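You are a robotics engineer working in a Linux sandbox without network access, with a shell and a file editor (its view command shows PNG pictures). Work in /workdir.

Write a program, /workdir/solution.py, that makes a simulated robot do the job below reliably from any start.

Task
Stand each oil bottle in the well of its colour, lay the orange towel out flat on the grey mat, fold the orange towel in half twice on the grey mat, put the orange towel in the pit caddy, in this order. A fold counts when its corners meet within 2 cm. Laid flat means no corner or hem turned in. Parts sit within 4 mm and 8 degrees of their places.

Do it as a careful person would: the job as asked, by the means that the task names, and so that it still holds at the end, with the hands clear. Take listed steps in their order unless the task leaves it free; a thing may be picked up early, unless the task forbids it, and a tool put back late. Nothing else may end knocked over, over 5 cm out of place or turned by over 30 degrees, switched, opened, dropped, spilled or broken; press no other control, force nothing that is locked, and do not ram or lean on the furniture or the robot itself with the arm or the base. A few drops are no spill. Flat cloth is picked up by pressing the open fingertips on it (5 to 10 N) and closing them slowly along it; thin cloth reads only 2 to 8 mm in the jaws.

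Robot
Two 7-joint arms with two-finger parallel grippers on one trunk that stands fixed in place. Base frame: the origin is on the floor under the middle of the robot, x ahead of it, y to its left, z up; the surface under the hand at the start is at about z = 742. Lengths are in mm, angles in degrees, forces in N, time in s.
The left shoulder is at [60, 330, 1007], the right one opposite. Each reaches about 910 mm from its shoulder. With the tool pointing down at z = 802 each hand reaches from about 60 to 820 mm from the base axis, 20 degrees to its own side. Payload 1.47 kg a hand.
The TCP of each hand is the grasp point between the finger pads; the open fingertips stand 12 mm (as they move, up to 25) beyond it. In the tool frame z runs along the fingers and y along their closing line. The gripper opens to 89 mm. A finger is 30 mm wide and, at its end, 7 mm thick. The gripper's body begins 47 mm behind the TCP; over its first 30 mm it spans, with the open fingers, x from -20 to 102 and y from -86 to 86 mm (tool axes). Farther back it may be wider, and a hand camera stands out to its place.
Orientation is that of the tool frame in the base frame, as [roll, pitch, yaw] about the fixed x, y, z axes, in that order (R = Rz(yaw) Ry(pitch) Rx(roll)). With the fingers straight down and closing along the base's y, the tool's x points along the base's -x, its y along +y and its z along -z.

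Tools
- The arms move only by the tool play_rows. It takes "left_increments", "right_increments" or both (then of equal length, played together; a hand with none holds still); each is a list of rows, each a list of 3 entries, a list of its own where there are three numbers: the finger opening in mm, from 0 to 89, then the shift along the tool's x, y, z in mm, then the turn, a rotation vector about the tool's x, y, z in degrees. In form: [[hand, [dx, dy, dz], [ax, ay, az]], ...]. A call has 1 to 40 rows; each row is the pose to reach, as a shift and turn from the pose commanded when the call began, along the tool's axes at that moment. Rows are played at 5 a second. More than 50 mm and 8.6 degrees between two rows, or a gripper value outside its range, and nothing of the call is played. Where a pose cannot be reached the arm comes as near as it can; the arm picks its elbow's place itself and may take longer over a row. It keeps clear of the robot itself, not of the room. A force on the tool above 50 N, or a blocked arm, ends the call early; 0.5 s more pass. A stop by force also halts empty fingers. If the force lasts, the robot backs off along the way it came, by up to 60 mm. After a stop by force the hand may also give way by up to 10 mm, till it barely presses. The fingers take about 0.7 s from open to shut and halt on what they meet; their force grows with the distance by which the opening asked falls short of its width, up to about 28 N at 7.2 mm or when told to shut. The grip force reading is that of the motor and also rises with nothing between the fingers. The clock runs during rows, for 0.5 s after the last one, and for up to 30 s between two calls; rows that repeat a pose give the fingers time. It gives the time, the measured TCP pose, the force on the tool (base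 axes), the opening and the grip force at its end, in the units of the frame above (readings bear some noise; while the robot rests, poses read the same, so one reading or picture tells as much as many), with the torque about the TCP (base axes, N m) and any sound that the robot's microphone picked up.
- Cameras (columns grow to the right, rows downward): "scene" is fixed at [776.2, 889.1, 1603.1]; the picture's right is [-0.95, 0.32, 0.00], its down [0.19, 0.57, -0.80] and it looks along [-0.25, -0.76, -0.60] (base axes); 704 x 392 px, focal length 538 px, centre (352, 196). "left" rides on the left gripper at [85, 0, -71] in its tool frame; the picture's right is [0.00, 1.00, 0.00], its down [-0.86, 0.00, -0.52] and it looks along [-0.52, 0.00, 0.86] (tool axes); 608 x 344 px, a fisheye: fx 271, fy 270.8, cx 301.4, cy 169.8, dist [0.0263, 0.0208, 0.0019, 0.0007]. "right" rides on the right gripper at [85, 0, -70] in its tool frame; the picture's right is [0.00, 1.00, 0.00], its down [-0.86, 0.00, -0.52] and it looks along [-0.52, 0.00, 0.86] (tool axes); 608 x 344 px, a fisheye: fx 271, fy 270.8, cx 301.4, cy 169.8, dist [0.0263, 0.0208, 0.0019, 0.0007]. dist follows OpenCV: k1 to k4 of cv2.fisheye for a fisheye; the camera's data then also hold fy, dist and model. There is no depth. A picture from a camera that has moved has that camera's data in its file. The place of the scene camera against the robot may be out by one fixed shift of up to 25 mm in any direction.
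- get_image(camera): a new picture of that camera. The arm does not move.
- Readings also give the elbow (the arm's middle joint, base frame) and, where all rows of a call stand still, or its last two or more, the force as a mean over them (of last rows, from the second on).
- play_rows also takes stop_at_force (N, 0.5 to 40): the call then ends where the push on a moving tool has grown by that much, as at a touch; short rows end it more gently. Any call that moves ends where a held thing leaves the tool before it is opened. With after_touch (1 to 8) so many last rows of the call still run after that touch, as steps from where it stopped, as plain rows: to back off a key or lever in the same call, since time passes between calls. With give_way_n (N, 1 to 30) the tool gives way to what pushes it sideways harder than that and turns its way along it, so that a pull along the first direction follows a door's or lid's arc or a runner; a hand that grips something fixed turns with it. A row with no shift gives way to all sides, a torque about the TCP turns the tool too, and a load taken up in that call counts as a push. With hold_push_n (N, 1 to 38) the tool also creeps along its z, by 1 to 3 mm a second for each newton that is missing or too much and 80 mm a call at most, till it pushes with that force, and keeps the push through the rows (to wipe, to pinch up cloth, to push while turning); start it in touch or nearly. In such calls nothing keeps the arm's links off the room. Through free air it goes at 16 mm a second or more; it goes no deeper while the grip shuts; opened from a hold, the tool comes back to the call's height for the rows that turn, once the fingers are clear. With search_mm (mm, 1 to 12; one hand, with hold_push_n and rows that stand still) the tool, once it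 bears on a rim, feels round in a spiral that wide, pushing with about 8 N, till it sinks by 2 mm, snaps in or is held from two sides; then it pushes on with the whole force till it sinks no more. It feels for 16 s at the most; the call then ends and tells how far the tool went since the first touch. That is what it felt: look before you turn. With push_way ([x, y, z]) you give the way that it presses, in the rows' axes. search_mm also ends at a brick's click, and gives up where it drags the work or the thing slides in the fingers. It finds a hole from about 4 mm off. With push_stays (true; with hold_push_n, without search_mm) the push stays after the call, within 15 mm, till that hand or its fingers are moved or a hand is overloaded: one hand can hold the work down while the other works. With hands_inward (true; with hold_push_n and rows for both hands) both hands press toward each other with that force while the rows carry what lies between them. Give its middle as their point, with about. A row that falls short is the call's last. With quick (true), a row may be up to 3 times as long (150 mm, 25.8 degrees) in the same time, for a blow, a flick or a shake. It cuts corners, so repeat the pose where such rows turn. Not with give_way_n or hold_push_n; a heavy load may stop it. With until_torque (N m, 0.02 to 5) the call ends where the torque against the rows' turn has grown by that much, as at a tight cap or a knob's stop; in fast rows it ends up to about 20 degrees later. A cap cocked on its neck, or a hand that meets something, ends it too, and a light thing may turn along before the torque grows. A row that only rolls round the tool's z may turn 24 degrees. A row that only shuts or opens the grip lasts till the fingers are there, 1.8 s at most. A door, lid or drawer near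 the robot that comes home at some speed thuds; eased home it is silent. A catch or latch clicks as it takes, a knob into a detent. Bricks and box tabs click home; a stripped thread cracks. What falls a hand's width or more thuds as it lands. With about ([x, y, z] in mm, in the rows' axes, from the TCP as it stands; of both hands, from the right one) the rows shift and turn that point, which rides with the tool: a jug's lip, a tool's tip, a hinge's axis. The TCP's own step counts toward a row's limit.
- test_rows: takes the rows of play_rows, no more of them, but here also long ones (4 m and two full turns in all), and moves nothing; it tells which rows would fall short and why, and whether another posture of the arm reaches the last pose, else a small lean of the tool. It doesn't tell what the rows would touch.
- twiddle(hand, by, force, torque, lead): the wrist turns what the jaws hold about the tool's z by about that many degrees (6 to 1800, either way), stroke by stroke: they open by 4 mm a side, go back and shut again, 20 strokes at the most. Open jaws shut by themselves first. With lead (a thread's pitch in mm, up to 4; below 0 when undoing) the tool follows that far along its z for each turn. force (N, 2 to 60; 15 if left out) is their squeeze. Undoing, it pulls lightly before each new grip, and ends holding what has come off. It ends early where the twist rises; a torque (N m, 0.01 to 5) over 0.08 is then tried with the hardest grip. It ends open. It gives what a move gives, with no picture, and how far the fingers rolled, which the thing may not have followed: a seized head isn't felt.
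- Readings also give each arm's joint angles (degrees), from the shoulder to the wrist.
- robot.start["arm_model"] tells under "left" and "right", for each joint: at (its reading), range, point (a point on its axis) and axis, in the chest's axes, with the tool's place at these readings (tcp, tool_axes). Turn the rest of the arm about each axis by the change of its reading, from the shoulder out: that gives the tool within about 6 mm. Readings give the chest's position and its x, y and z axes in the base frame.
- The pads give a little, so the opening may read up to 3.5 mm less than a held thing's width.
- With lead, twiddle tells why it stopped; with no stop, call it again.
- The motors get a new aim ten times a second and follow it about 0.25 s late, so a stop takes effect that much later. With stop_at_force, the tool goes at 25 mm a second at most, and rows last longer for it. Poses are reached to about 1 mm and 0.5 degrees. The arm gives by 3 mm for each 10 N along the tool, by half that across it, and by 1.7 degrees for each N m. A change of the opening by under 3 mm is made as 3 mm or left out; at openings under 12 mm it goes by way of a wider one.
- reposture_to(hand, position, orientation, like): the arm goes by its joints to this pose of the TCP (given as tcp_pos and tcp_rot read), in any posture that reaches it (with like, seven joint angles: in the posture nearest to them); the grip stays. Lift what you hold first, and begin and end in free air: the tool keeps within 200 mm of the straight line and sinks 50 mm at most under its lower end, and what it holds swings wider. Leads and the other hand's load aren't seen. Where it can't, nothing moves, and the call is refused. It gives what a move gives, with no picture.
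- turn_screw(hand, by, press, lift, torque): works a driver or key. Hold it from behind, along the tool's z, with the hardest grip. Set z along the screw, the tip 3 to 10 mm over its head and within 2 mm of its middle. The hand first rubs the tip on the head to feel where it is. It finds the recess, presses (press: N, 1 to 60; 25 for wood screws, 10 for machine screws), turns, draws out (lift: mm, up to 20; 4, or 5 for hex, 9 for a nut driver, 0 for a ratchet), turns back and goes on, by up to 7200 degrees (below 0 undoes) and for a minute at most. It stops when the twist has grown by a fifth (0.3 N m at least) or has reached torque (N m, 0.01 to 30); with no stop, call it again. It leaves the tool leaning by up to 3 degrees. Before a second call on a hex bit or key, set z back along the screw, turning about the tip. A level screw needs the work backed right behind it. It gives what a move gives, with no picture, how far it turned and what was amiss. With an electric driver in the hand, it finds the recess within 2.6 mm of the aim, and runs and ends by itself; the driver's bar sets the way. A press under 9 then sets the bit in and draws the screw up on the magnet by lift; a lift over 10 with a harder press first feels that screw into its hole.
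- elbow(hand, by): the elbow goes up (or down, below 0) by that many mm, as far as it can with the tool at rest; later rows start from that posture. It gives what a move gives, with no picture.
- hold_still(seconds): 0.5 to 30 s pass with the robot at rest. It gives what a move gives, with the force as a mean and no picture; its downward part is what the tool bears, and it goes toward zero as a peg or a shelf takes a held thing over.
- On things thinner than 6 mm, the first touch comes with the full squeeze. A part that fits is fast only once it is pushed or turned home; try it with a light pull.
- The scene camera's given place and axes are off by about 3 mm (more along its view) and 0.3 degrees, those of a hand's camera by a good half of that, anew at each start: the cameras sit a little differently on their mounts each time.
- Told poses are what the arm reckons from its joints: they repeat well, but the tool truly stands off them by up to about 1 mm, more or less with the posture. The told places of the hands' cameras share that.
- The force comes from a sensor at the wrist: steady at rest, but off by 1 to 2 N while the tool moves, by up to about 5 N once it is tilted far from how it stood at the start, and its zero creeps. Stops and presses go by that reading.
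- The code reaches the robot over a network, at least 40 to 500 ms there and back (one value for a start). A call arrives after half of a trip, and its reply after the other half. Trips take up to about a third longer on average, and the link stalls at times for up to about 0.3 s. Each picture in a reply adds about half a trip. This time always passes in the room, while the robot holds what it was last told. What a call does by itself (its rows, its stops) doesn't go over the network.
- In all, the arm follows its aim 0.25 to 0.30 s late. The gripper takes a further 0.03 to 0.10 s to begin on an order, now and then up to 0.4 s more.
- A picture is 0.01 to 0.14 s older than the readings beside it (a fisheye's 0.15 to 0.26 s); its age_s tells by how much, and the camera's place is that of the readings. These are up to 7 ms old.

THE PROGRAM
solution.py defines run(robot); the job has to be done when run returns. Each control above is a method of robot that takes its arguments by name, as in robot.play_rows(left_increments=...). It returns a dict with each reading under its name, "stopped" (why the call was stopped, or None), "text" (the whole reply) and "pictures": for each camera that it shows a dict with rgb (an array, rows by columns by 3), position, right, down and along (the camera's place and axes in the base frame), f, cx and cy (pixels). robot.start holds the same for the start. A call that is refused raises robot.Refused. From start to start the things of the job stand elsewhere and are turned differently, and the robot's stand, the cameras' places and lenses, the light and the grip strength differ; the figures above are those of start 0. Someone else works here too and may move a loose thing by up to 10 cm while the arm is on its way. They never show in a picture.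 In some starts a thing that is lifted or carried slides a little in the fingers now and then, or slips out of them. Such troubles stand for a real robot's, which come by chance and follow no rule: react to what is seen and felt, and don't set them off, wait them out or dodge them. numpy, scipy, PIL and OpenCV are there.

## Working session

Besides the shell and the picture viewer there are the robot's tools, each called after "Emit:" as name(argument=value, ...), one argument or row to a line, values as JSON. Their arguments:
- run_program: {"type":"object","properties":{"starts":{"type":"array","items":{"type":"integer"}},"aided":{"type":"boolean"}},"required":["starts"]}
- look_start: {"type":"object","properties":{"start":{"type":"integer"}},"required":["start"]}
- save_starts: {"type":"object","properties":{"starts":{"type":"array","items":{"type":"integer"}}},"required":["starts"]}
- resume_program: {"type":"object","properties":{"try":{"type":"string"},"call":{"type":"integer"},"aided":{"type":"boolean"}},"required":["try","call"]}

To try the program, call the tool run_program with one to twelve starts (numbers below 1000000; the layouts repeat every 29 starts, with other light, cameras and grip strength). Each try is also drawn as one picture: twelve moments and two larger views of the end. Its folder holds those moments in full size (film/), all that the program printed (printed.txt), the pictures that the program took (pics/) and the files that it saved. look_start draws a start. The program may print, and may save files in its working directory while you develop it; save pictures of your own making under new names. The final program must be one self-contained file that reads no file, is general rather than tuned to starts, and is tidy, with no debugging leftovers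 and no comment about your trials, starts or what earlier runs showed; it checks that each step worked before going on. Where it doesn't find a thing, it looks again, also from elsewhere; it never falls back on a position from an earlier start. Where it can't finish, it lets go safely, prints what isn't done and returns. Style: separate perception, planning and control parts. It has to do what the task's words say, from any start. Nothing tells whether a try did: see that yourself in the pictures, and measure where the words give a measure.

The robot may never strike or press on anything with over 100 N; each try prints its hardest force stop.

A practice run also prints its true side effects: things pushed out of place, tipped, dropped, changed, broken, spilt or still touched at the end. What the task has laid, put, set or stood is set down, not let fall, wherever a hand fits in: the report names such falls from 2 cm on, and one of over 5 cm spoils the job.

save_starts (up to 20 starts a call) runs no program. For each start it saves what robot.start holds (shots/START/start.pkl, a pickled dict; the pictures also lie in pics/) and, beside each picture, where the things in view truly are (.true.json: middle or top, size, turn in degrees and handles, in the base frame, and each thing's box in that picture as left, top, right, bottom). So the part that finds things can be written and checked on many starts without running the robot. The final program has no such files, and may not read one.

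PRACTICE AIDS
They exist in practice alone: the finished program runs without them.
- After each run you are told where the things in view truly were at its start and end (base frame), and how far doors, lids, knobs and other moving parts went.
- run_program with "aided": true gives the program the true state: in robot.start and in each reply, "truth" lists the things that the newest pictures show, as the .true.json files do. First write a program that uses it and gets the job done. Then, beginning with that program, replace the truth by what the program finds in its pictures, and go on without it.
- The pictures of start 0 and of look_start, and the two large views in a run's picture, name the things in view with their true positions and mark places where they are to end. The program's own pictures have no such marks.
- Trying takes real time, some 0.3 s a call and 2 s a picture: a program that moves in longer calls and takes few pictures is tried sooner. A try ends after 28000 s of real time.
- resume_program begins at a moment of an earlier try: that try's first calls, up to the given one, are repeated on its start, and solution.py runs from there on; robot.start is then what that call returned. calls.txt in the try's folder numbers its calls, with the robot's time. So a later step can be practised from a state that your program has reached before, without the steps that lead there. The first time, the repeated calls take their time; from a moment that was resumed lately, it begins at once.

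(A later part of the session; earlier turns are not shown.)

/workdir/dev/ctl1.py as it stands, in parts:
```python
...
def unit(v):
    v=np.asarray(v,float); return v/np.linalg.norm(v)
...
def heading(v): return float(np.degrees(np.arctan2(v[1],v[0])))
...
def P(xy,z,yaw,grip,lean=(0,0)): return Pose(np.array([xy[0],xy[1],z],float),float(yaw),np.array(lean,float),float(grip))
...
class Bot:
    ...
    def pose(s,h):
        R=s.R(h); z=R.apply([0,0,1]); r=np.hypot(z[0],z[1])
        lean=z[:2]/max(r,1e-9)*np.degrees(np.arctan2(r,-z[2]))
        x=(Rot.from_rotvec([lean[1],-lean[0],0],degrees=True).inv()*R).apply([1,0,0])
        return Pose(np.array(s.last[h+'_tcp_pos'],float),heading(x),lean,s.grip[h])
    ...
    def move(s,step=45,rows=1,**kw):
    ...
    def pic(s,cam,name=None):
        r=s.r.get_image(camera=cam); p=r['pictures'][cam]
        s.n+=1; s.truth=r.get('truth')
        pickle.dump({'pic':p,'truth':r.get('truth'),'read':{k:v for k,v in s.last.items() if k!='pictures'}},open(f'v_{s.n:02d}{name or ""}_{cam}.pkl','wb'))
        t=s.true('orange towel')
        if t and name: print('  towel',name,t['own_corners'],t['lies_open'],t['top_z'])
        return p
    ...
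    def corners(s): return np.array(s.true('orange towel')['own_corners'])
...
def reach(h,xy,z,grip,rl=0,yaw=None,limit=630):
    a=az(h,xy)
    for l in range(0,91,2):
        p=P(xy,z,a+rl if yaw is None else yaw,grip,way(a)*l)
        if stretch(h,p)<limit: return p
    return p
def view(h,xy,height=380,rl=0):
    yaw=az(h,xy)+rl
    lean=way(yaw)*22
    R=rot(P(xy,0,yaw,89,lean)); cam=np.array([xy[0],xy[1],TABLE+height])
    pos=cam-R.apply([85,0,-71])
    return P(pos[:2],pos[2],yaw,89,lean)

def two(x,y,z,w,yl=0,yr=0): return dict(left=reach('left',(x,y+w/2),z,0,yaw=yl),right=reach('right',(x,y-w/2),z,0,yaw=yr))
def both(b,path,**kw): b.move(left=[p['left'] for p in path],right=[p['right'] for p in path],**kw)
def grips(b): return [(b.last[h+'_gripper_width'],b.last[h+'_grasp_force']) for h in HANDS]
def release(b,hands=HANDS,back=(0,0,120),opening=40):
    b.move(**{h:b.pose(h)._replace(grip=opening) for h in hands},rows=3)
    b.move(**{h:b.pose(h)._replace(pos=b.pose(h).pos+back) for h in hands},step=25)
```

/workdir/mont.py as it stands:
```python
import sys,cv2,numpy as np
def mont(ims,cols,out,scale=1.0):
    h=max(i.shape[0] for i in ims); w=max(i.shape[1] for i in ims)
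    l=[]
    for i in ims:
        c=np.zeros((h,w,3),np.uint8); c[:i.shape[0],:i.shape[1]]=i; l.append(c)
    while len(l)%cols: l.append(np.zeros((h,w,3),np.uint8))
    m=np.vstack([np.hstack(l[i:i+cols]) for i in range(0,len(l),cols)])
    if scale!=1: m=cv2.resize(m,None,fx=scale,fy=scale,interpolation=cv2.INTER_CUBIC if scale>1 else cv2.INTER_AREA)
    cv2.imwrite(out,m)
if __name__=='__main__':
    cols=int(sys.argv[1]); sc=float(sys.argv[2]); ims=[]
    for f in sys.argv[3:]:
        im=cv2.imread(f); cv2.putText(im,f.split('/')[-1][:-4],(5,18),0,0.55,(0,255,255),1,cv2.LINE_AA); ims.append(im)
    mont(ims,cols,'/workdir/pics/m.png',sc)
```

Emit:
resume_program(
  try="009_start0",
  call=18,
  aided=true,
)

```text
start 0: the program ran to its end; ended at 122 s after 22 calls; force stops 0; side effects: none; picture: runs/011_start0/film.png
truly, at the start (base frame, mm): pit caddy middle [676.0, 47.0, 760.0], turned -89.0 degrees; green capped oil middle [625.0, -11.0, 791.0], turned -89.0 degrees; yellow capped oil middle [622.0, 101.0, 791.0], turned -89.0 degrees; red capped oil middle [674.0, 19.0, 791.0], turned -89.0 degrees; blue capped oil middle [624.0, 45.0, 791.0], turned -89.0 degrees; purple capped oil middle [673.0, 75.0, 791.0], turned -89.0 degrees; orange towel middle [386.0, 120.0, 760.0], its own corners [[385.0, 91.0, 743.0], [489.0, 131.0, 750.0], [405.0, 220.0, 757.0], [407.0, 7.0, 743.0]], 27% lying open; grey mat top [565.0, -305.0, 741.0], turned 90.0 degrees; pit caddy top [696.0, 47.0, 744.0], turned 91.0 degrees; brown spares carton right bottom flap middle [599.0, 415.0, 744.0], turned to -0.0 degrees (shut 90.0, open 0.0); red tape gun middle [724.0, 252.0, 769.0], turned 10.0 degrees
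truly, at the end (base frame, mm): pit caddy middle [676.0, 47.0, 760.0], turned -89.0 degrees; green capped oil middle [625.0, -11.0, 791.0], turned -89.0 degrees; yellow capped oil middle [622.0, 101.0, 791.0], turned -89.0 degrees; red capped oil middle [674.0, 19.0, 791.0], turned -89.0 degrees; blue capped oil middle [624.0, 45.0, 791.0], turned -89.0 degrees; purple capped oil middle [673.0, 75.0, 791.0], turned -89.0 degrees; orange towel middle [573.0, -139.0, 754.0], its own corners [[533.0, -65.0, 744.0], [352.0, -113.0, 744.0], [647.0, -69.0, 745.0], [750.0, -189.0, 769.0]], 43% lying open; grey mat top [565.0, -305.0, 741.0], turned 90.0 degrees; pit caddy top [696.0, 47.0, 744.0], turned 91.0 degrees; brown spares carton right bottom flap middle [599.0, 415.0, 744.0], turned to -0.0 degrees (shut 90.0, open 0.0); brown spares carton back bottom flap middle [595.0, 445.0, 751.0], turned to 0.0 degrees (shut 90.0, open 0.0); brown spares carton right wall middle [682.0, 415.0, 744.0], turned to 2.0 degrees (shut 90.0, open 0.0); brown spares carton back wall middle [682.0, 445.0, 751.0], turned to 178.0 degrees (shut 90.0, open 0.0); red tape gun middle [724.0, 252.0, 769.0], turned 10.0 degrees; brown spares carton front bottom flap middle [595.0, 585.0, 742.0], turned to 0.0 degrees (shut 90.0, open 0.0)
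truly, parts that move: brown spares carton right bottom flap turns from 90 (shut) to 0 (open) degrees: -0 at the start, -0 to -0 on the way, -0 at the end; brown spares carton back bottom flap turns from 90 (shut) to 0 (open) degrees: 0 at the start, 0 to 0 on the way, 0 at the end; brown spares carton right wall turns from 90 (shut) to 0 (open) degrees: 2 at the start, 2 to 2 on the way, 2 at the end; brown spares carton back wall turns from 90 (shut) to 0 (open) degrees: 178 at the start, 178 to 178 on the way, 178 at the end; brown spares carton front bottom flap turns from 90 (shut) to 0 (open) degrees: 0 at the start, 0 to 0 on the way, 0 at the end
  pinch left 58.7 769.4 4.5 28.0
  pinch right 63.0 769.5 0.0 22.9
  t=64.2 l [ 469.3 -121.1  833.9] err [   1.3   68.9 -306.1] 24.5d F [-0.2, 0.1, -1.1] w 4.5/27.8 roll 52 q [19, 39, 36, 94, -26, 54, 43] stopped in row 3 (right hand): the held thing left the tool; the comma
  t=64.2 r [ 389.4 -327.4  830.6] err [ -78.6   52.6 -309.4] 20.2d F [0.1, -0.1, -0.4] w 0.0/23.1 roll 7 q [12, -13, -12, 156, -5, 37, 24] stopped in row 3 (right hand): the held thing left the tool; the comma
width 330.7 [(4.5, 27.7), (0.0, 23.3)]
  towel hang [[781.0, -80.0, 917.0], [776.0, -136.0, 1113.0], [825.0, -46.0, 824.0], [788.0, -219.0, 744.0]] 0.16 1143.0
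  towel laid [[533.0, -65.0, 744.0], [356.0, -126.0, 748.0], [647.0, -69.0, 745.0], [750.0, -189.0, 769.0]] 0.41 772.0
[(4.0, 27.5), (0.0, 23.3)]
  towel laid [[533.0, -65.0, 744.0], [352.0, -113.0, 744.0], [647.0, -69.0, 745.0], [750.0, -189.0, 769.0]] 0.43 772.0
```

```bash
cd /workdir; d=$(ls -dtr runs/* | tail -1); python3 mont.py 3 1 $(ls $d/pics/*.png | tail -3); tail -1 $d/calls.txt
```

```text
40 122.2 s get_image
```

View /workdir/pics/m.png

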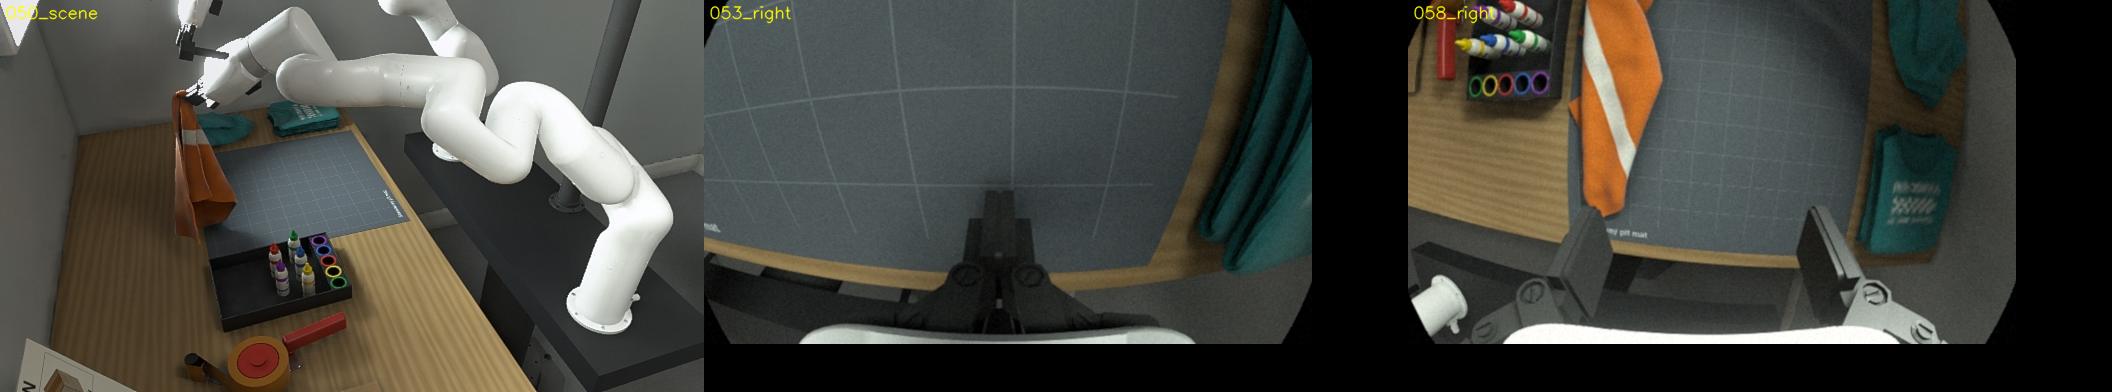

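```bash
cd /workdir; cat >> dev/ctl1.py <<'E'
def pinch2(b,spots,opening=44,force=7,hover=790,rows=4):
    b.move(**{h:[P(xy,hover+60,yaw,opening,lean),P(xy,hover,yaw,opening,lean)] for h,(xy,yaw,lean) in spots.items()})
    b.move(**{h:P(xy,745,yaw,opening,lean) for h,(xy,yaw,lean) in spots.items()},step=5,stop_at_force=2.5)
    b.move(**{h:b.pose(h) for h in spots},rows=3,hold_push_n=force)
    print([ (b.last[h+'_tcp_pos'][2],b.last[h+'_force'][2]) for h in spots])
    b.move(**{h:b.pose(h)._replace(grip=0) for h in spots},rows=rows,hold_push_n=force)
    print('pinch',b.last['time'],[ (b.last[h+'_tcp_pos'][2],b.last[h+'_force'][2]) for h in spots],grips(b))
E
cat > dev/e8.py <<'E'
def run(robot):
    b=Bot(robot)
    b.pic('right'); m=np.array([565,-305,741]); x0=m[0]-247+60; y=m[1]+10
    c=b.corners()
    l,r=(0,1) if c[0][1]>c[1][1] else (1,0)
    u=unit(c[l][:2]-c[r][:2]); v=np.array([u[1],-u[0]]); yaw=heading(v)
    pl=c[l][:2]-u*15+v*24; pr=c[r][:2]+u*15+v*24
    b.move(left=P(pl,940,yaw+90,44),right=P(pr,940,yaw-90,44))
    pinch2(b,{'left':(pl,yaw+90,(0,0)),'right':(pr,yaw-90,(0,0))},opening=42)
    b.pic('right','grip'); b.pic('left')
    Y=dict(yl=90,yr=-90)
    b.move(**two(x0+100,y,1140,215,**Y),step=30)
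    b.move(**two(x0+100,y,1140,330,**Y),step=2,stop_at_force=1.5)
    w=b.last['left_tcp_pos'][1]-b.last['right_tcp_pos'][1]; print('width',w,grips(b))
    w-=6
    b.move(**two(x0+370,y,1115,w,**Y),step=30)
    robot.hold_still(seconds=1)
    b.pic('scene','hang')
    both(b,[two(x0+x,y,z,w,**Y) for x,z in [(280,1020),(200,940),(100,850),(20,782),(0,772)]],step=20)
    b.pic('right','laid'); print(grips(b))
    release(b,opening=44)
    b.move(left=reach('left',(400,300),1000,89),right=view('right',(x0+150,y),400))
    b.pic('right','laid')
E
cat dev/ctl1.py dev/e8.py > solution.py
```

```text
(no output)
```

Emit:
resume_program(
  try="009_start0",
  call=18,
  aided=true,
)

```text
start 0: the program ran to its end; ended at 91 s after 19 calls; force stops 0; side effects: none; picture: runs/012_start0/film.png
truly, at the start (base frame, mm): pit caddy middle [676.0, 47.0, 760.0], turned -89.0 degrees; green capped oil middle [625.0, -11.0, 791.0], turned -89.0 degrees; yellow capped oil middle [622.0, 101.0, 791.0], turned -89.0 degrees; red capped oil middle [674.0, 19.0, 791.0], turned -89.0 degrees; blue capped oil middle [624.0, 45.0, 791.0], turned -89.0 degrees; purple capped oil middle [673.0, 75.0, 791.0], turned -89.0 degrees; orange towel middle [386.0, 120.0, 760.0], its own corners [[385.0, 91.0, 743.0], [489.0, 131.0, 750.0], [405.0, 220.0, 757.0], [407.0, 7.0, 743.0]], 27% lying open; grey mat top [565.0, -305.0, 741.0], turned 90.0 degrees; pit caddy top [696.0, 47.0, 744.0], turned 91.0 degrees; brown spares carton right bottom flap middle [599.0, 415.0, 744.0], turned to -0.0 degrees (shut 90.0, open 0.0); red tape gun middle [724.0, 252.0, 769.0], turned 10.0 degrees
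truly, at the end (base frame, mm): pit caddy middle [676.0, 47.0, 760.0], turned -89.0 degrees; green capped oil middle [625.0, -11.0, 791.0], turned -89.0 degrees; yellow capped oil middle [622.0, 101.0, 791.0], turned -89.0 degrees; red capped oil middle [674.0, 19.0, 791.0], turned -89.0 degrees; blue capped oil middle [624.0, 45.0, 791.0], turned -89.0 degrees; purple capped oil middle [673.0, 75.0, 791.0], turned -89.0 degrees; orange towel middle [527.0, -291.0, 746.0], its own corners [[403.0, -422.0, 744.0], [338.0, -180.0, 744.0], [709.0, -161.0, 745.0], [705.0, -417.0, 747.0]], 93% lying open; grey mat top [565.0, -305.0, 741.0], turned 90.0 degrees; pit caddy top [696.0, 47.0, 744.0], turned 91.0 degrees; brown spares carton right bottom flap middle [599.0, 415.0, 744.0], turned to -0.0 degrees (shut 90.0, open 0.0); brown spares carton back bottom flap middle [595.0, 445.0, 751.0], turned to 0.0 degrees (shut 90.0, open 0.0); brown spares carton right wall middle [682.0, 415.0, 744.0], turned to 2.0 degrees (shut 90.0, open 0.0); brown spares carton back wall middle [682.0, 445.0, 751.0], turned to 178.0 degrees (shut 90.0, open 0.0); red tape gun middle [724.0, 252.0, 769.0], turned 10.0 degrees
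truly, parts that move: brown spares carton right bottom flap turns from 90 (shut) to 0 (open) degrees: -0 at the start, -0 to -0 on the way, -0 at the end; brown spares carton back bottom flap turns from 90 (shut) to 0 (open) degrees: 0 at the start, 0 to 0 on the way, 0 at the end; brown spares carton right wall turns from 90 (shut) to 0 (open) degrees: 2 at the start, 2 to 2 on the way, 2 at the end; brown spares carton back wall turns from 90 (shut) to 0 (open) degrees: 178 at the start, 178 to 178 on the way, 178 at the end; brown spares carton front bottom flap turns from 90 (shut) to 0 (open) degrees: 0 at the start, 0 to 0 on the way, 0 at the end
[(769.5, 6.1), (769.3, 6.7)]
pinch 64.5 [(770.6, 6.6), (771.5, 7.7)] [(4.5, 27.6), (4.5, 27.9)]
  towel grip [[378.0, -329.0, 742.0], [473.0, -97.0, 743.0], [627.0, -151.0, 745.0], [611.0, -404.0, 746.0]] 0.58 773.0
width 230.9 [(4.5, 28.3), (4.0, 27.7)]
  towel hang [[757.0, -427.0, 1083.0], [770.0, -203.0, 1085.0], [764.0, -154.0, 776.0], [767.0, -409.0, 761.0]] 0.09 1118.0
  towel laid [[386.0, -425.0, 743.0], [363.0, -177.0, 744.0], [709.0, -161.0, 745.0], [705.0, -417.0, 747.0]] 0.92 759.0
[(4.0, 27.4), (4.0, 28.0)]
  towel laid [[403.0, -422.0, 744.0], [338.0, -180.0, 744.0], [709.0, -161.0, 745.0], [705.0, -417.0, 747.0]] 0.93 759.0
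```

```bash
cd /workdir; d=$(ls -dtr runs/* | tail -1); python3 mont.py 3 1 $(ls $d/pics/*.png | tail -5); tail -1 $d/calls.txt
```

```text
37 91.1 s get_image
```

View /workdir/pics/m.png

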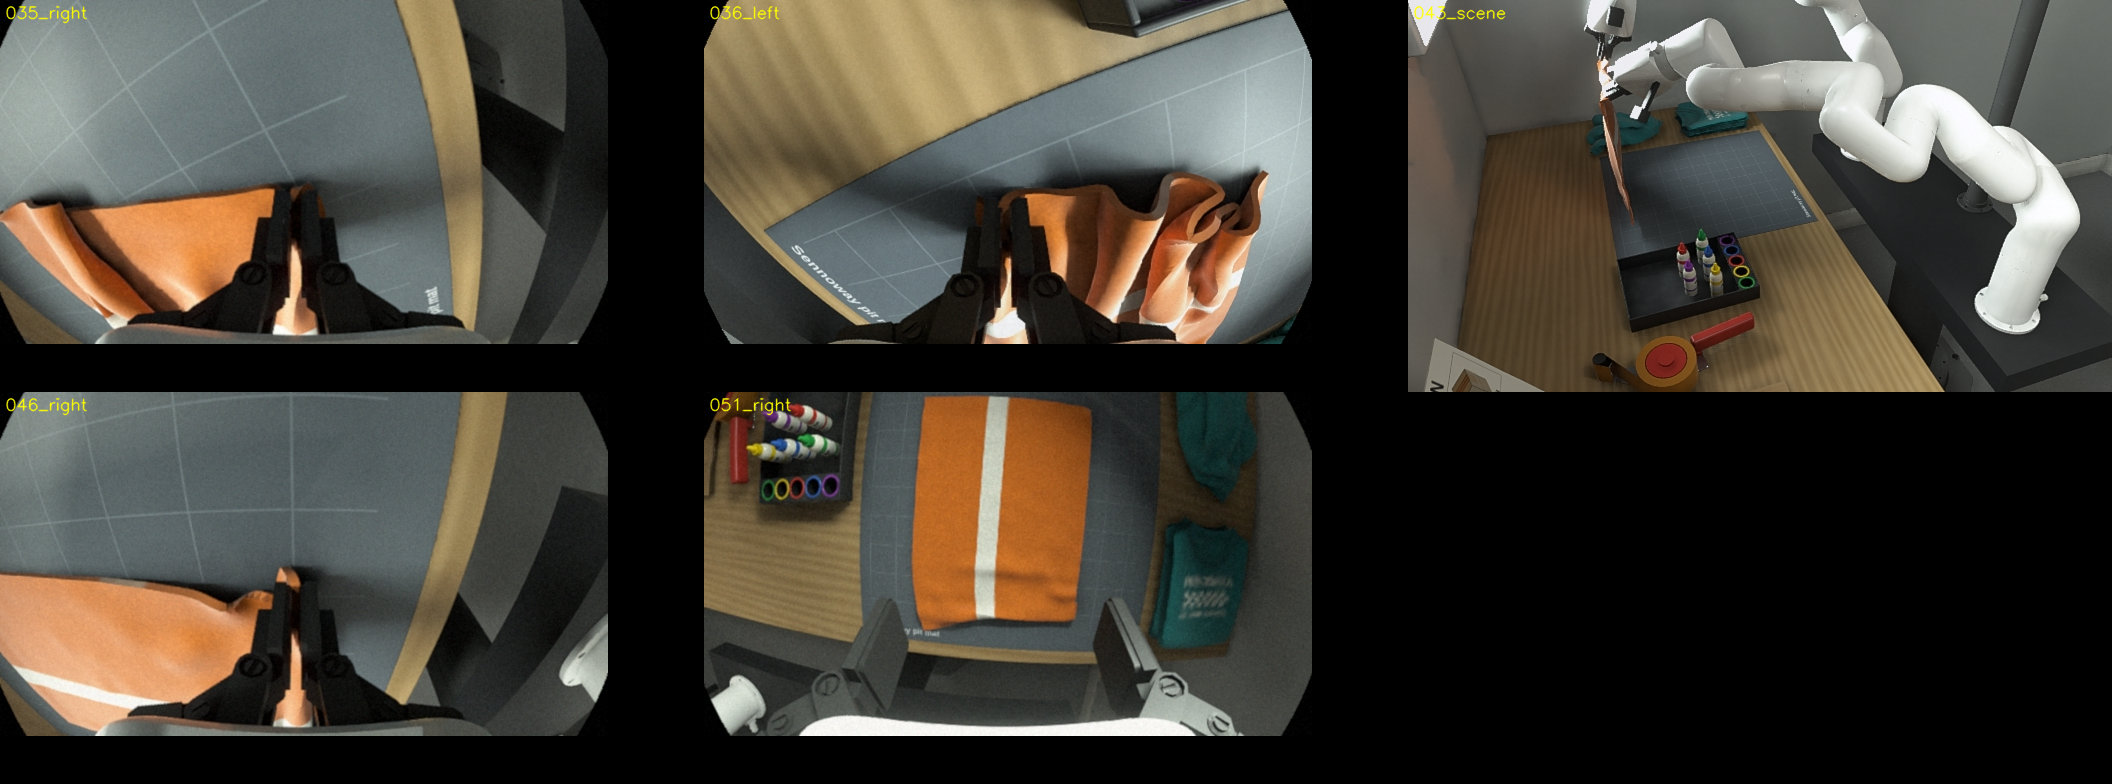

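```bash
cd /workdir; cat >> dev/ctl1.py <<'E'
def pinch2(b,spots,opening=44,force=7,hover=790,rows=4,shift={}):
    b.move(**{h:[P(xy,hover+60,yaw,opening,lean),P(xy,hover,yaw,opening,lean)] for h,(xy,yaw,lean) in spots.items()})
    b.move(**{h:P(xy,745,yaw,opening,lean) for h,(xy,yaw,lean) in spots.items()},step=5,stop_at_force=2.5)
    b.move(**{h:b.pose(h) for h in spots},rows=2,hold_push_n=force)
    b.move(**{h:b.pose(h)._replace(grip=0,pos=b.pose(h).pos+np.r_[shift.get(h,(0,0)),0]) for h in spots},rows=rows,hold_push_n=force)
    print('pinch',b.last['time'],[ (b.last[h+'_tcp_pos'],b.last[h+'_force']) for h in spots],grips(b))
E
cat > dev/e8.py <<'E'
def run(robot):
    b=Bot(robot)
    b.pic('right'); m=np.array([565,-305,741]); x0=m[0]-247+45; y=m[1]+10
    c=b.corners()
    l,r=(0,1) if c[0][1]>c[1][1] else (1,0)
    u=unit(c[l][:2]-c[r][:2]); v=np.array([u[1],-u[0]]); yaw=heading(v)
    pl=c[l][:2]-u*20+v*13; pr=c[r][:2]+u*20+v*13
    b.move(left=P(pl,940,yaw,44),right=P(pr,940,yaw,44))
    pinch2(b,{'left':(pl,yaw,(0,0)),'right':(pr,yaw,(0,0))},opening=42,shift={'left':-u*16,'right':u*16},rows=6)
    b.pic('right','grip'); b.pic('left')
    Y=dict(yl=0,yr=0)
    b.move(**two(x0+100,y,1140,180,**Y),step=30)
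    b.move(**two(x0+100,y,1140,330,**Y),step=2,stop_at_force=1.5)
    w=b.last['left_tcp_pos'][1]-b.last['right_tcp_pos'][1]; print('width',w,grips(b))
    w-=6
    b.move(**two(x0+380,y,1135,w,**Y),step=30)
    robot.hold_still(seconds=1)
    b.pic('scene','hang')
    both(b,[two(x0+x,y,z,w,**Y) for x,z in [(290,1040),(200,950),(100,855),(20,784),(0,772)]],step=20)
    b.pic('right','laid'); print(grips(b))
    release(b,opening=44)
    b.move(left=reach('left',(400,300),1000,89),right=view('right',(x0+190,y),430))
    b.pic('right','laid')
E
cat dev/ctl1.py dev/e8.py > solution.py
```

```text
(no output)
```

Emit:
resume_program(
  try="009_start0",
  call=18,
  aided=true,
)

```text
start 0: the program ran to its end; ended at 85 s after 19 calls; force stops 0; side effects: none; picture: runs/013_start0/film.png
truly, at the start (base frame, mm): pit caddy middle [676.0, 47.0, 760.0], turned -89.0 degrees; green capped oil middle [625.0, -11.0, 791.0], turned -89.0 degrees; yellow capped oil middle [622.0, 101.0, 791.0], turned -89.0 degrees; red capped oil middle [674.0, 19.0, 791.0], turned -89.0 degrees; blue capped oil middle [624.0, 45.0, 791.0], turned -89.0 degrees; purple capped oil middle [673.0, 75.0, 791.0], turned -89.0 degrees; orange towel middle [386.0, 120.0, 760.0], its own corners [[385.0, 91.0, 743.0], [489.0, 131.0, 750.0], [405.0, 220.0, 757.0], [407.0, 7.0, 743.0]], 27% lying open; grey mat top [565.0, -305.0, 741.0], turned 90.0 degrees; pit caddy top [696.0, 47.0, 744.0], turned 91.0 degrees; brown spares carton right bottom flap middle [599.0, 415.0, 744.0], turned to -0.0 degrees (shut 90.0, open 0.0); red tape gun middle [724.0, 252.0, 769.0], turned 10.0 degrees
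truly, at the end (base frame, mm): pit caddy middle [676.0, 47.0, 760.0], turned -89.0 degrees; green capped oil middle [625.0, -11.0, 791.0], turned -89.0 degrees; yellow capped oil middle [622.0, 101.0, 791.0], turned -89.0 degrees; red capped oil middle [674.0, 19.0, 791.0], turned -89.0 degrees; blue capped oil middle [624.0, 45.0, 791.0], turned -89.0 degrees; purple capped oil middle [673.0, 75.0, 791.0], turned -89.0 degrees; orange towel middle [538.0, -291.0, 745.0], its own corners [[353.0, -416.0, 744.0], [349.0, -176.0, 745.0], [722.0, -157.0, 745.0], [722.0, -414.0, 747.0]], 100% lying open; grey mat top [565.0, -305.0, 741.0], turned 90.0 degrees; pit caddy top [696.0, 47.0, 744.0], turned 91.0 degrees; brown spares carton right bottom flap middle [599.0, 415.0, 744.0], turned to -0.0 degrees (shut 90.0, open 0.0); brown spares carton back bottom flap middle [595.0, 445.0, 751.0], turned to 0.0 degrees (shut 90.0, open 0.0); brown spares carton right wall middle [682.0, 415.0, 744.0], turned to 2.0 degrees (shut 90.0, open 0.0); brown spares carton back wall middle [682.0, 445.0, 751.0], turned to 178.0 degrees (shut 90.0, open 0.0); red tape gun middle [724.0, 252.0, 769.0], turned 10.0 degrees; brown spares carton front bottom flap middle [595.0, 585.0, 742.0], turned to 0.0 degrees (shut 90.0, open 0.0)
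truly, parts that move: brown spares carton right bottom flap turns from 90 (shut) to 0 (open) degrees: -0 at the start, -0 to -0 on the way, -0 at the end; brown spares carton back bottom flap turns from 90 (shut) to 0 (open) degrees: 0 at the start, 0 to 0 on the way, 0 at the end; brown spares carton right wall turns from 90 (shut) to 0 (open) degrees: 2 at the start, 2 to 2 on the way, 2 at the end; brown spares carton back wall turns from 90 (shut) to 0 (open) degrees: 178 at the start, 178 to 178 on the way, 178 at the end; brown spares carton front bottom flap turns from 90 (shut) to 0 (open) degrees: 0 at the start, 0 to 0 on the way, 0 at the end
pinch 58.7 [([462.7, -126.2, 769.3], [0.2, 2.3, 7.8]), ([385.7, -295.3, 769.6], [-1.0, -2.1, 7.1])] [(4.5, 27.4), (6.5, 5.5)]
  towel grip [[373.0, -292.0, 743.0], [452.0, -121.0, 743.0], [627.0, -150.0, 745.0], [614.0, -404.0, 746.0]] 0.57 772.0
  t=62.4 l [ 462.1 -206.7 1133.8] err [-0.9 -1.7 -6.2] 0.4d F [-0.2, 0.0, -2.0] w 4.0/27.5 roll 53 q [33, 33, 36, 54, -22, 80, 62] 
width 204.4 [(4.5, 27.8), (6.0, 4.6)]
  towel hang [[740.0, -398.0, 1106.0], [754.0, -212.0, 1114.0], [832.0, -153.0, 817.0], [795.0, -396.0, 792.0]] 0.14 1141.0
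  towel laid [[352.0, -396.0, 746.0], [351.0, -195.0, 746.0], [721.0, -157.0, 745.0], [722.0, -414.0, 747.0]] 0.97 760.0
[(4.0, 27.4), (6.0, 4.9)]
  towel laid [[353.0, -416.0, 744.0], [349.0, -176.0, 745.0], [722.0, -157.0, 745.0], [722.0, -414.0, 747.0]] 1.0 756.0
```

```bash
cd /workdir; d=$(ls -dtr runs/* | tail -1); python3 mont.py 3 1 $(ls $d/pics/*.png | tail -5); tail -1 $d/calls.txt
```

```text
37 84.9 s get_image
```

View /workdir/pics/m.png

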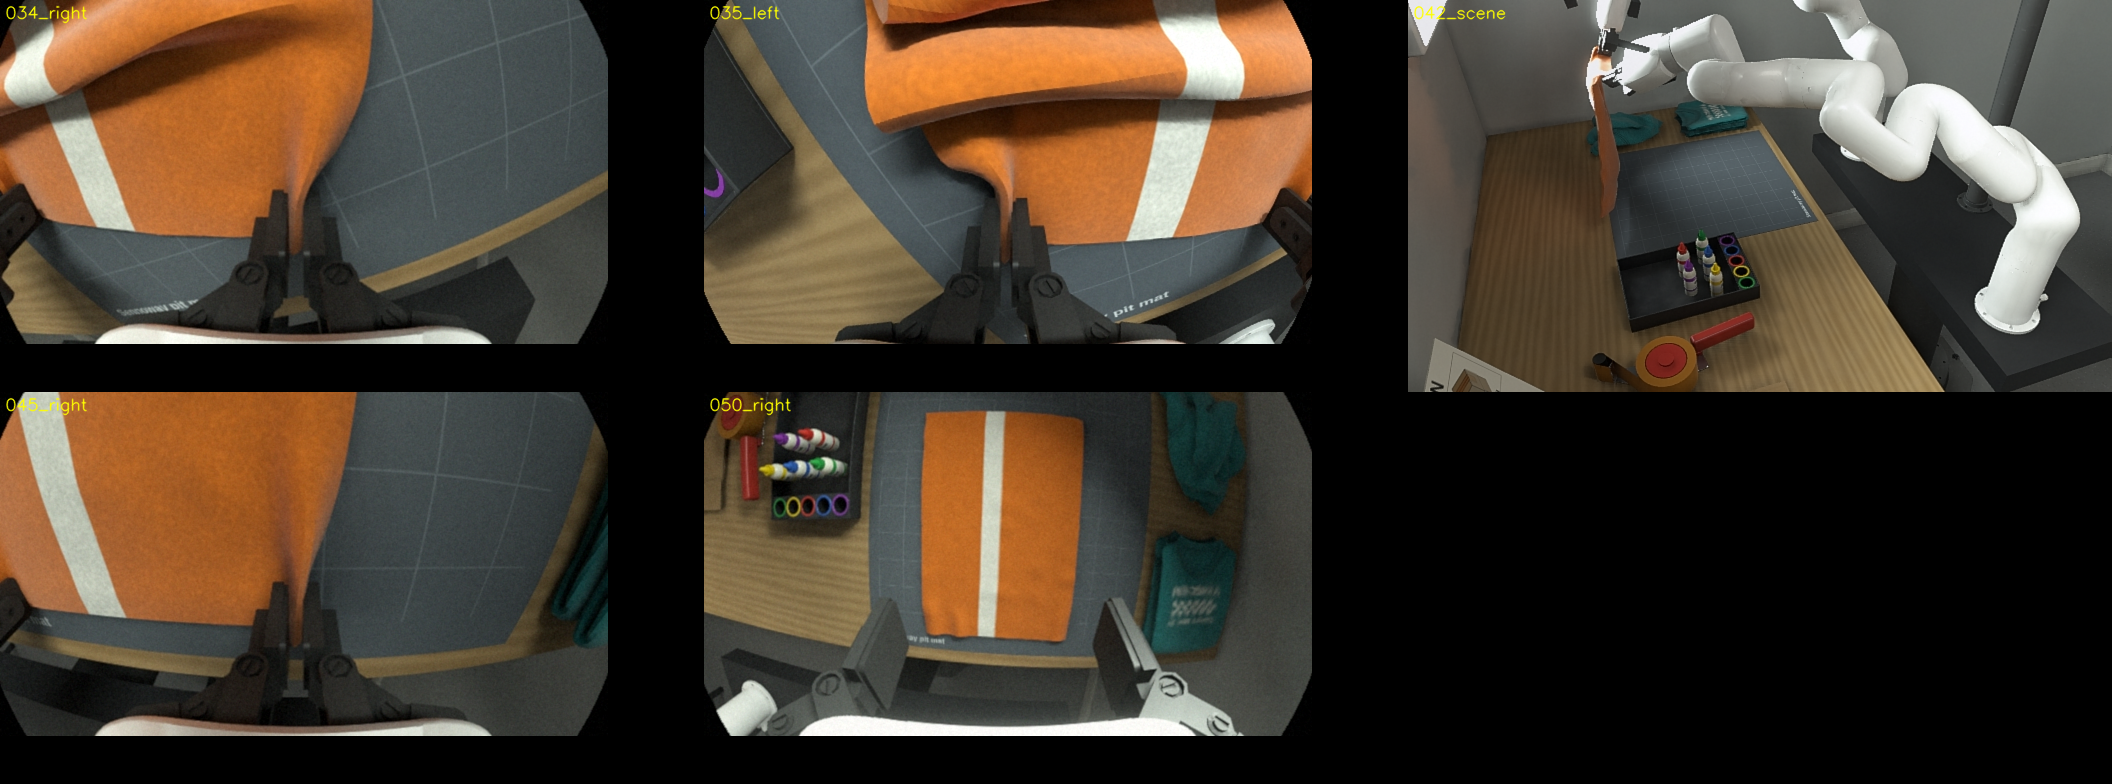

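```bash
cd /workdir; cat > dev/e9.py <<'E'
def run(robot):
    b=Bot(robot)
    b.pic('right'); m=np.array([565,-305,741]); x0=m[0]-247+70; y=m[1]+30
    c=b.corners()[:,:2]
    ml=(c[1]+c[2])/2+[0,3]; mr=(c[0]+c[3])/2+[0,-3]
    u=unit(ml-mr); v=np.array([u[1],-u[0]]); yaw=heading(-u)
    pl=ml-u*20; pr=mr+u*20
    b.move(left=P(pl,940,yaw,44),right=P(pr,940,yaw,44))
    pinch2(b,{'left':(pl,yaw,(0,0)),'right':(pr,yaw,(0,0))},opening=44)
    b.pic('right','grip'); b.pic('left')
    Y=dict(yl=-90,yr=-90); w=np.linalg.norm(pl-pr); mid=(pl+pr)/2
    b.move(**two(mid[0],mid[1],975,w,**Y),step=20)
    b.move(**two(x0+200,y,965,w,**Y),step=20)
    b.last=robot.hold_still(seconds=1)
    b.pic('scene','hang');b.pic('right')
    both(b,[two(x0+x,y,z,w,**Y) for x,z in [(160,920),(100,865),(20,792),(0,775)]],step=15)
    b.pic('right','laid'); print(grips(b))
    release(b,opening=30)
    b.move(left=reach('left',(400,300),1000,89),right=view('right',(x0+100,y),300))
    b.pic('right','laid')
E
cat dev/ctl1.py dev/e9.py > solution.py
```

```text
(no output)
```

Emit:
resume_program(
  try="013_start0",
  call=37,
  aided=true,
)

```text
start 0: the program ran to its end; ended at 124 s after 19 calls; force stops 0; side effects: none; picture: runs/014_start0/film.png
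truly, at the start (base frame, mm): pit caddy middle [676.0, 47.0, 760.0], turned -89.0 degrees; green capped oil middle [625.0, -11.0, 791.0], turned -89.0 degrees; yellow capped oil middle [622.0, 101.0, 791.0], turned -89.0 degrees; red capped oil middle [674.0, 19.0, 791.0], turned -89.0 degrees; blue capped oil middle [624.0, 45.0, 791.0], turned -89.0 degrees; purple capped oil middle [673.0, 75.0, 791.0], turned -89.0 degrees; orange towel middle [386.0, 120.0, 760.0], its own corners [[385.0, 91.0, 743.0], [489.0, 131.0, 750.0], [405.0, 220.0, 757.0], [407.0, 7.0, 743.0]], 27% lying open; grey mat top [565.0, -305.0, 741.0], turned 90.0 degrees; pit caddy top [696.0, 47.0, 744.0], turned 91.0 degrees; brown spares carton right bottom flap middle [599.0, 415.0, 744.0], turned to -0.0 degrees (shut 90.0, open 0.0); red tape gun middle [724.0, 252.0, 769.0], turned 10.0 degrees
truly, at the end (base frame, mm): pit caddy middle [676.0, 47.0, 760.0], turned -89.0 degrees; green capped oil middle [625.0, -11.0, 791.0], turned -89.0 degrees; yellow capped oil middle [622.0, 101.0, 791.0], turned -89.0 degrees; red capped oil middle [674.0, 19.0, 791.0], turned -89.0 degrees; blue capped oil middle [624.0, 45.0, 791.0], turned -89.0 degrees; purple capped oil middle [673.0, 75.0, 791.0], turned -89.0 degrees; orange towel middle [470.0, -276.0, 748.0], its own corners [[549.0, -406.0, 749.0], [554.0, -151.0, 746.0], [563.0, -147.0, 752.0], [558.0, -403.0, 752.0]], 52% lying open; grey mat top [565.0, -305.0, 741.0], turned 90.0 degrees; pit caddy top [696.0, 47.0, 744.0], turned 91.0 degrees; brown spares carton back bottom flap middle [595.0, 445.0, 751.0], turned to 0.0 degrees (shut 90.0, open 0.0); folded club t-shirt middle [445.0, -655.0, 771.0], turned -89.0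 degrees; folded club t-shirt middle [455.0, -650.0, 750.0], turned -91.0 degrees; red tape gun middle [724.0, 252.0, 769.0], turned 10.0 degrees
truly, parts that move: brown spares carton right bottom flap turns from 90 (shut) to 0 (open) degrees: -0 at the start, -0 to -0 on the way, -0 at the end; brown spares carton back bottom flap turns from 90 (shut) to 0 (open) degrees: 0 at the start, 0 to 0 on the way, 0 at the end; brown spares carton right wall turns from 90 (shut) to 0 (open) degrees: 2 at the start, 2 to 2 on the way, 2 at the end; brown spares carton back wall turns from 90 (shut) to 0 (open) degrees: 178 at the start, 178 to 178 on the way, 178 at the end; brown spares carton front bottom flap turns from 90 (shut) to 0 (open) degrees: 0 at the start, 0 to 0 on the way, 0 at the end
pinch 97.8 [([536.2, -184.2, 770.0], [-0.5, 0.1, 7.1]), ([539.8, -397.9, 770.3], [0.3, 0.6, 8.5])] [(4.8, 21.2), (4.5, 27.9)]
  towel grip [[371.0, -421.0, 744.0], [367.0, -169.0, 745.0], [706.0, -158.0, 745.0], [705.0, -414.0, 747.0]] 0.92 761.0
  towel hang [[570.0, -400.0, 765.0], [583.0, -156.0, 770.0], [605.0, -150.0, 769.0], [589.0, -398.0, 768.0]] 0.08 957.0
  towel laid [[549.0, -406.0, 749.0], [553.0, -150.0, 746.0], [562.0, -146.0, 752.0], [558.0, -403.0, 752.0]] 0.49 767.0
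[(4.8, 21.5), (4.5, 27.9)]
  towel laid [[549.0, -406.0, 749.0], [554.0, -151.0, 746.0], [563.0, -147.0, 752.0], [558.0, -403.0, 752.0]] 0.52 762.0
```

```bash
cd /workdir; d=$(ls -dtr runs/* | tail -1); python3 mont.py 3 1 $(ls $d/pics/*.png | tail -6); tail -1 $d/calls.txt
```

```text
56 123.4 s get_image
```

View /workdir/pics/m.png

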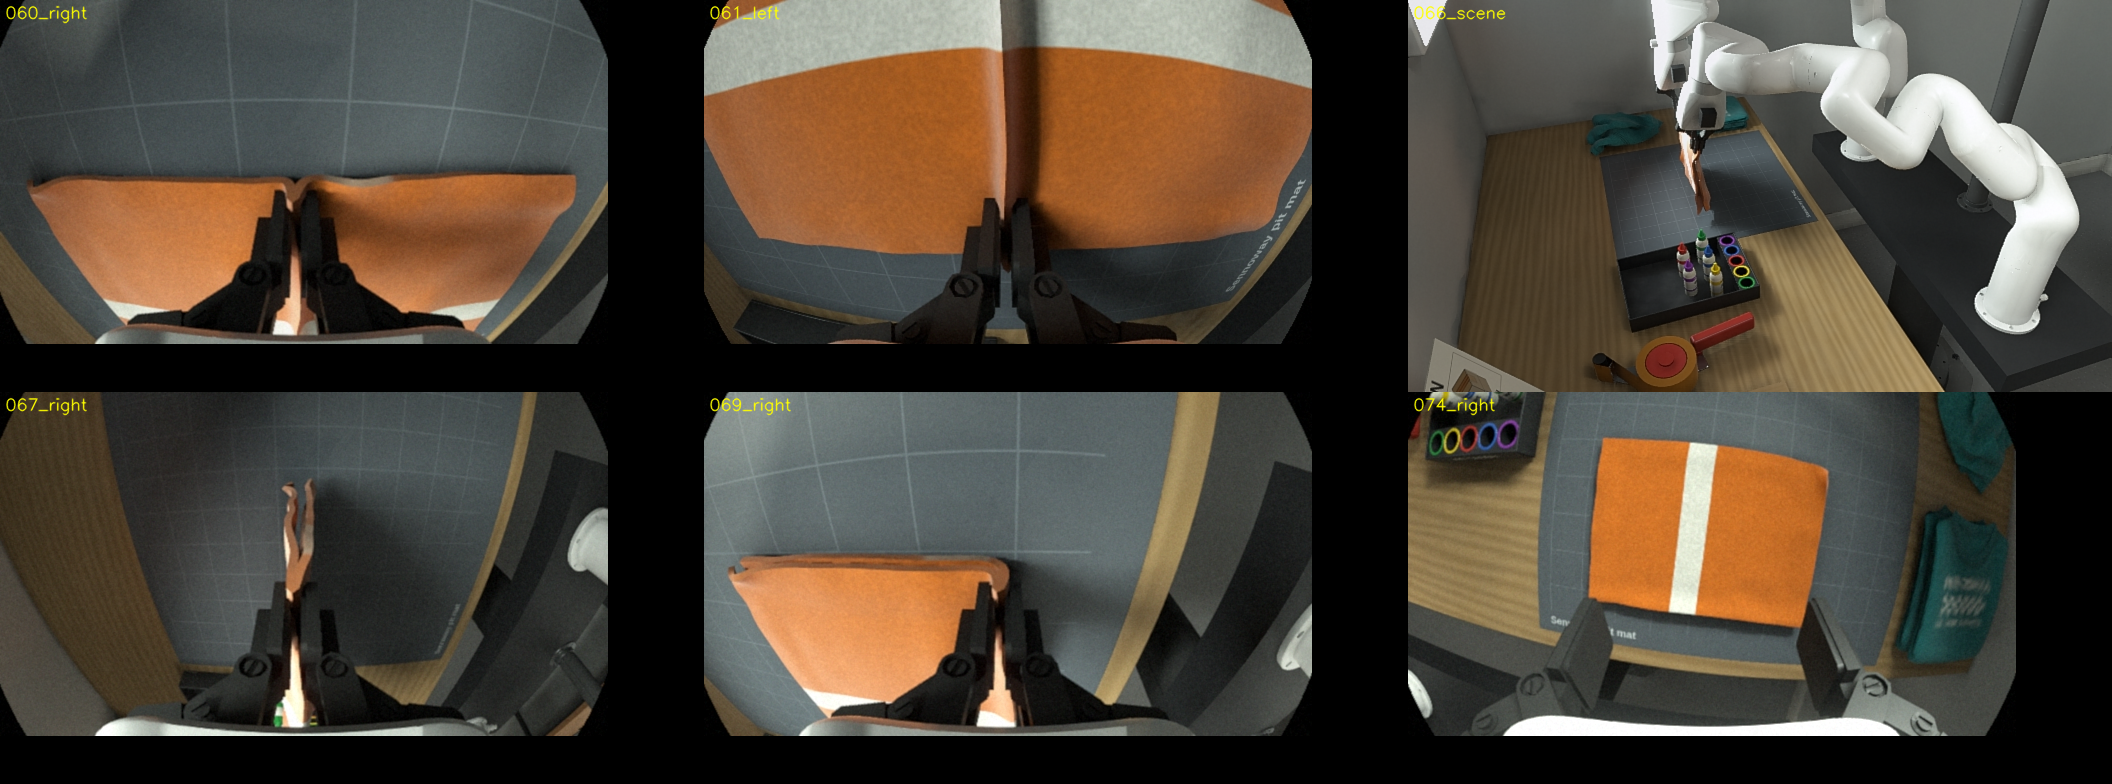

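```bash
cd /workdir; cat > dev/e10.py <<'E'
def run(robot):
    b=Bot(robot)
    b.pic('right'); m=np.array([565,-305,741])
    c=b.corners()[:,:2]
    u=unit(c[1]+c[2]-c[0]-c[3]); v=np.array([u[1],-u[0]]); yaw=heading(v)
    p=c.mean(0)-v*88
    pinch2(b,{'right':(p,yaw,(0,0))},opening=56,force=9,rows=6)
    b.pic('right','grip')
    b.move(right=P(p,925,yaw,0),step=15)
    b.last=robot.hold_still(seconds=1)
    b.pic('scene','hang');b.pic('right')
    b.move(right=[P(p+u*s,z,yaw,0) for s,z in [(-30,880),(-80,835),(-120,795),(-135,780)]],step=15)
    b.pic('right','laid'); print(grips(b))
    release(b,['right'],opening=35)
    b.move(right=view('right',p-u*70,280))
    b.pic('right','laid'); b.pic('scene')
E
cat dev/ctl1.py dev/e10.py > solution.py
```

```text
(no output)
```

Emit:
resume_program(
  try="014_start0",
  call=56,
  aided=true,
)

```text
start 0: the program ran to its end; ended at 148 s after 17 calls; force stops 0; side effects: none; picture: runs/015_start0/film.png
truly, at the start (base frame, mm): pit caddy middle [676.0, 47.0, 760.0], turned -89.0 degrees; green capped oil middle [625.0, -11.0, 791.0], turned -89.0 degrees; yellow capped oil middle [622.0, 101.0, 791.0], turned -89.0 degrees; red capped oil middle [674.0, 19.0, 791.0], turned -89.0 degrees; blue capped oil middle [624.0, 45.0, 791.0], turned -89.0 degrees; purple capped oil middle [673.0, 75.0, 791.0], turned -89.0 degrees; orange towel middle [386.0, 120.0, 760.0], its own corners [[385.0, 91.0, 743.0], [489.0, 131.0, 750.0], [405.0, 220.0, 757.0], [407.0, 7.0, 743.0]], 27% lying open; grey mat top [565.0, -305.0, 741.0], turned 90.0 degrees; pit caddy top [696.0, 47.0, 744.0], turned 91.0 degrees; brown spares carton right bottom flap middle [599.0, 415.0, 744.0], turned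 to -0.0 degrees (shut 90.0, open 0.0); red tape gun middle [724.0, 252.0, 769.0], turned 10.0 degrees
truly, at the end (base frame, mm): pit caddy middle [676.0, 47.0, 760.0], turned -89.0 degrees; green capped oil middle [625.0, -11.0, 791.0], turned -89.0 degrees; yellow capped oil middle [622.0, 101.0, 791.0], turned -89.0 degrees; red capped oil middle [674.0, 19.0, 791.0], turned -89.0 degrees; blue capped oil middle [624.0, 45.0, 791.0], turned -89.0 degrees; purple capped oil middle [673.0, 75.0, 791.0], turned -89.0 degrees; orange towel middle [473.0, -371.0, 756.0], its own corners [[555.0, -321.0, 744.0], [553.0, -299.0, 745.0], [573.0, -311.0, 753.0], [550.0, -344.0, 744.0]], 26% lying open; grey mat top [565.0, -305.0, 741.0], turned 90.0 degrees; pit caddy top [696.0, 47.0, 744.0], turned 91.0 degrees; brown spares carton right bottom flap middle [599.0, 415.0, 744.0], turned to -0.0 degrees (shut 90.0, open 0.0); brown spares carton back bottom flap middle [595.0, 445.0, 751.0], turned to 0.0 degrees (shut 90.0, open 0.0); folded club t-shirt middle [445.0, -655.0, 771.0], turned -89.0 degrees; folded club t-shirt middle [455.0, -650.0, 750.0], turned -91.0 degrees; brown spares carton right wall middle [682.0, 415.0, 744.0], turned to 2.0 degrees (shut 90.0, open 0.0); brown spares carton back wall middle [682.0, 445.0, 751.0], turned to 178.0 degrees (shut 90.0, open 0.0); red tape gun middle [724.0, 252.0, 769.0], turned 10.0 degrees
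truly, parts that move: brown spares carton right bottom flap turns from 90 (shut) to 0 (open) degrees: -0 at the start, -0 to -0 on the way, -0 at the end; brown spares carton back bottom flap turns from 90 (shut) to 0 (open) degrees: 0 at the start, 0 to 0 on the way, 0 at the end; brown spares carton right wall turns from 90 (shut) to 0 (open) degrees: 2 at the start, 2 to 2 on the way, 2 at the end; brown spares carton back wall turns from 90 (shut) to 0 (open) degrees: 178 at the start, 178 to 178 on the way, 178 at the end; brown spares carton front bottom flap turns from 90 (shut) to 0 (open) degrees: 0 at the start, 0 to 0 on the way, 0 at the end
pinch 132.2 [([470.1, -274.4, 773.4], [-2.0, 0.4, 10.7])] [(88.8, 0.0), (10.8, 25.4)]
  towel grip [[553.0, -384.0, 749.0], [561.0, -176.0, 746.0], [570.0, -172.0, 753.0], [561.0, -381.0, 753.0]] 0.41 793.0
  towel hang [[548.0, -284.0, 781.0], [539.0, -250.0, 782.0], [559.0, -233.0, 802.0], [551.0, -310.0, 791.0]] 0.12 915.0
  towel laid [[554.0, -325.0, 744.0], [551.0, -302.0, 745.0], [570.0, -313.0, 755.0], [548.0, -346.0, 744.0]] 0.24 786.0
[(88.8, 0.0), (10.5, 24.6)]
  towel laid [[555.0, -321.0, 744.0], [553.0, -299.0, 745.0], [573.0, -311.0, 753.0], [550.0, -344.0, 744.0]] 0.26 787.0
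```

```bash
cd /workdir; d=$(ls -dtr runs/* | tail -1); python3 mont.py 3 1 $(ls $d/pics/*.png | tail -6); tail -1 $d/calls.txt
```

```text
73 147.9 s get_image
```

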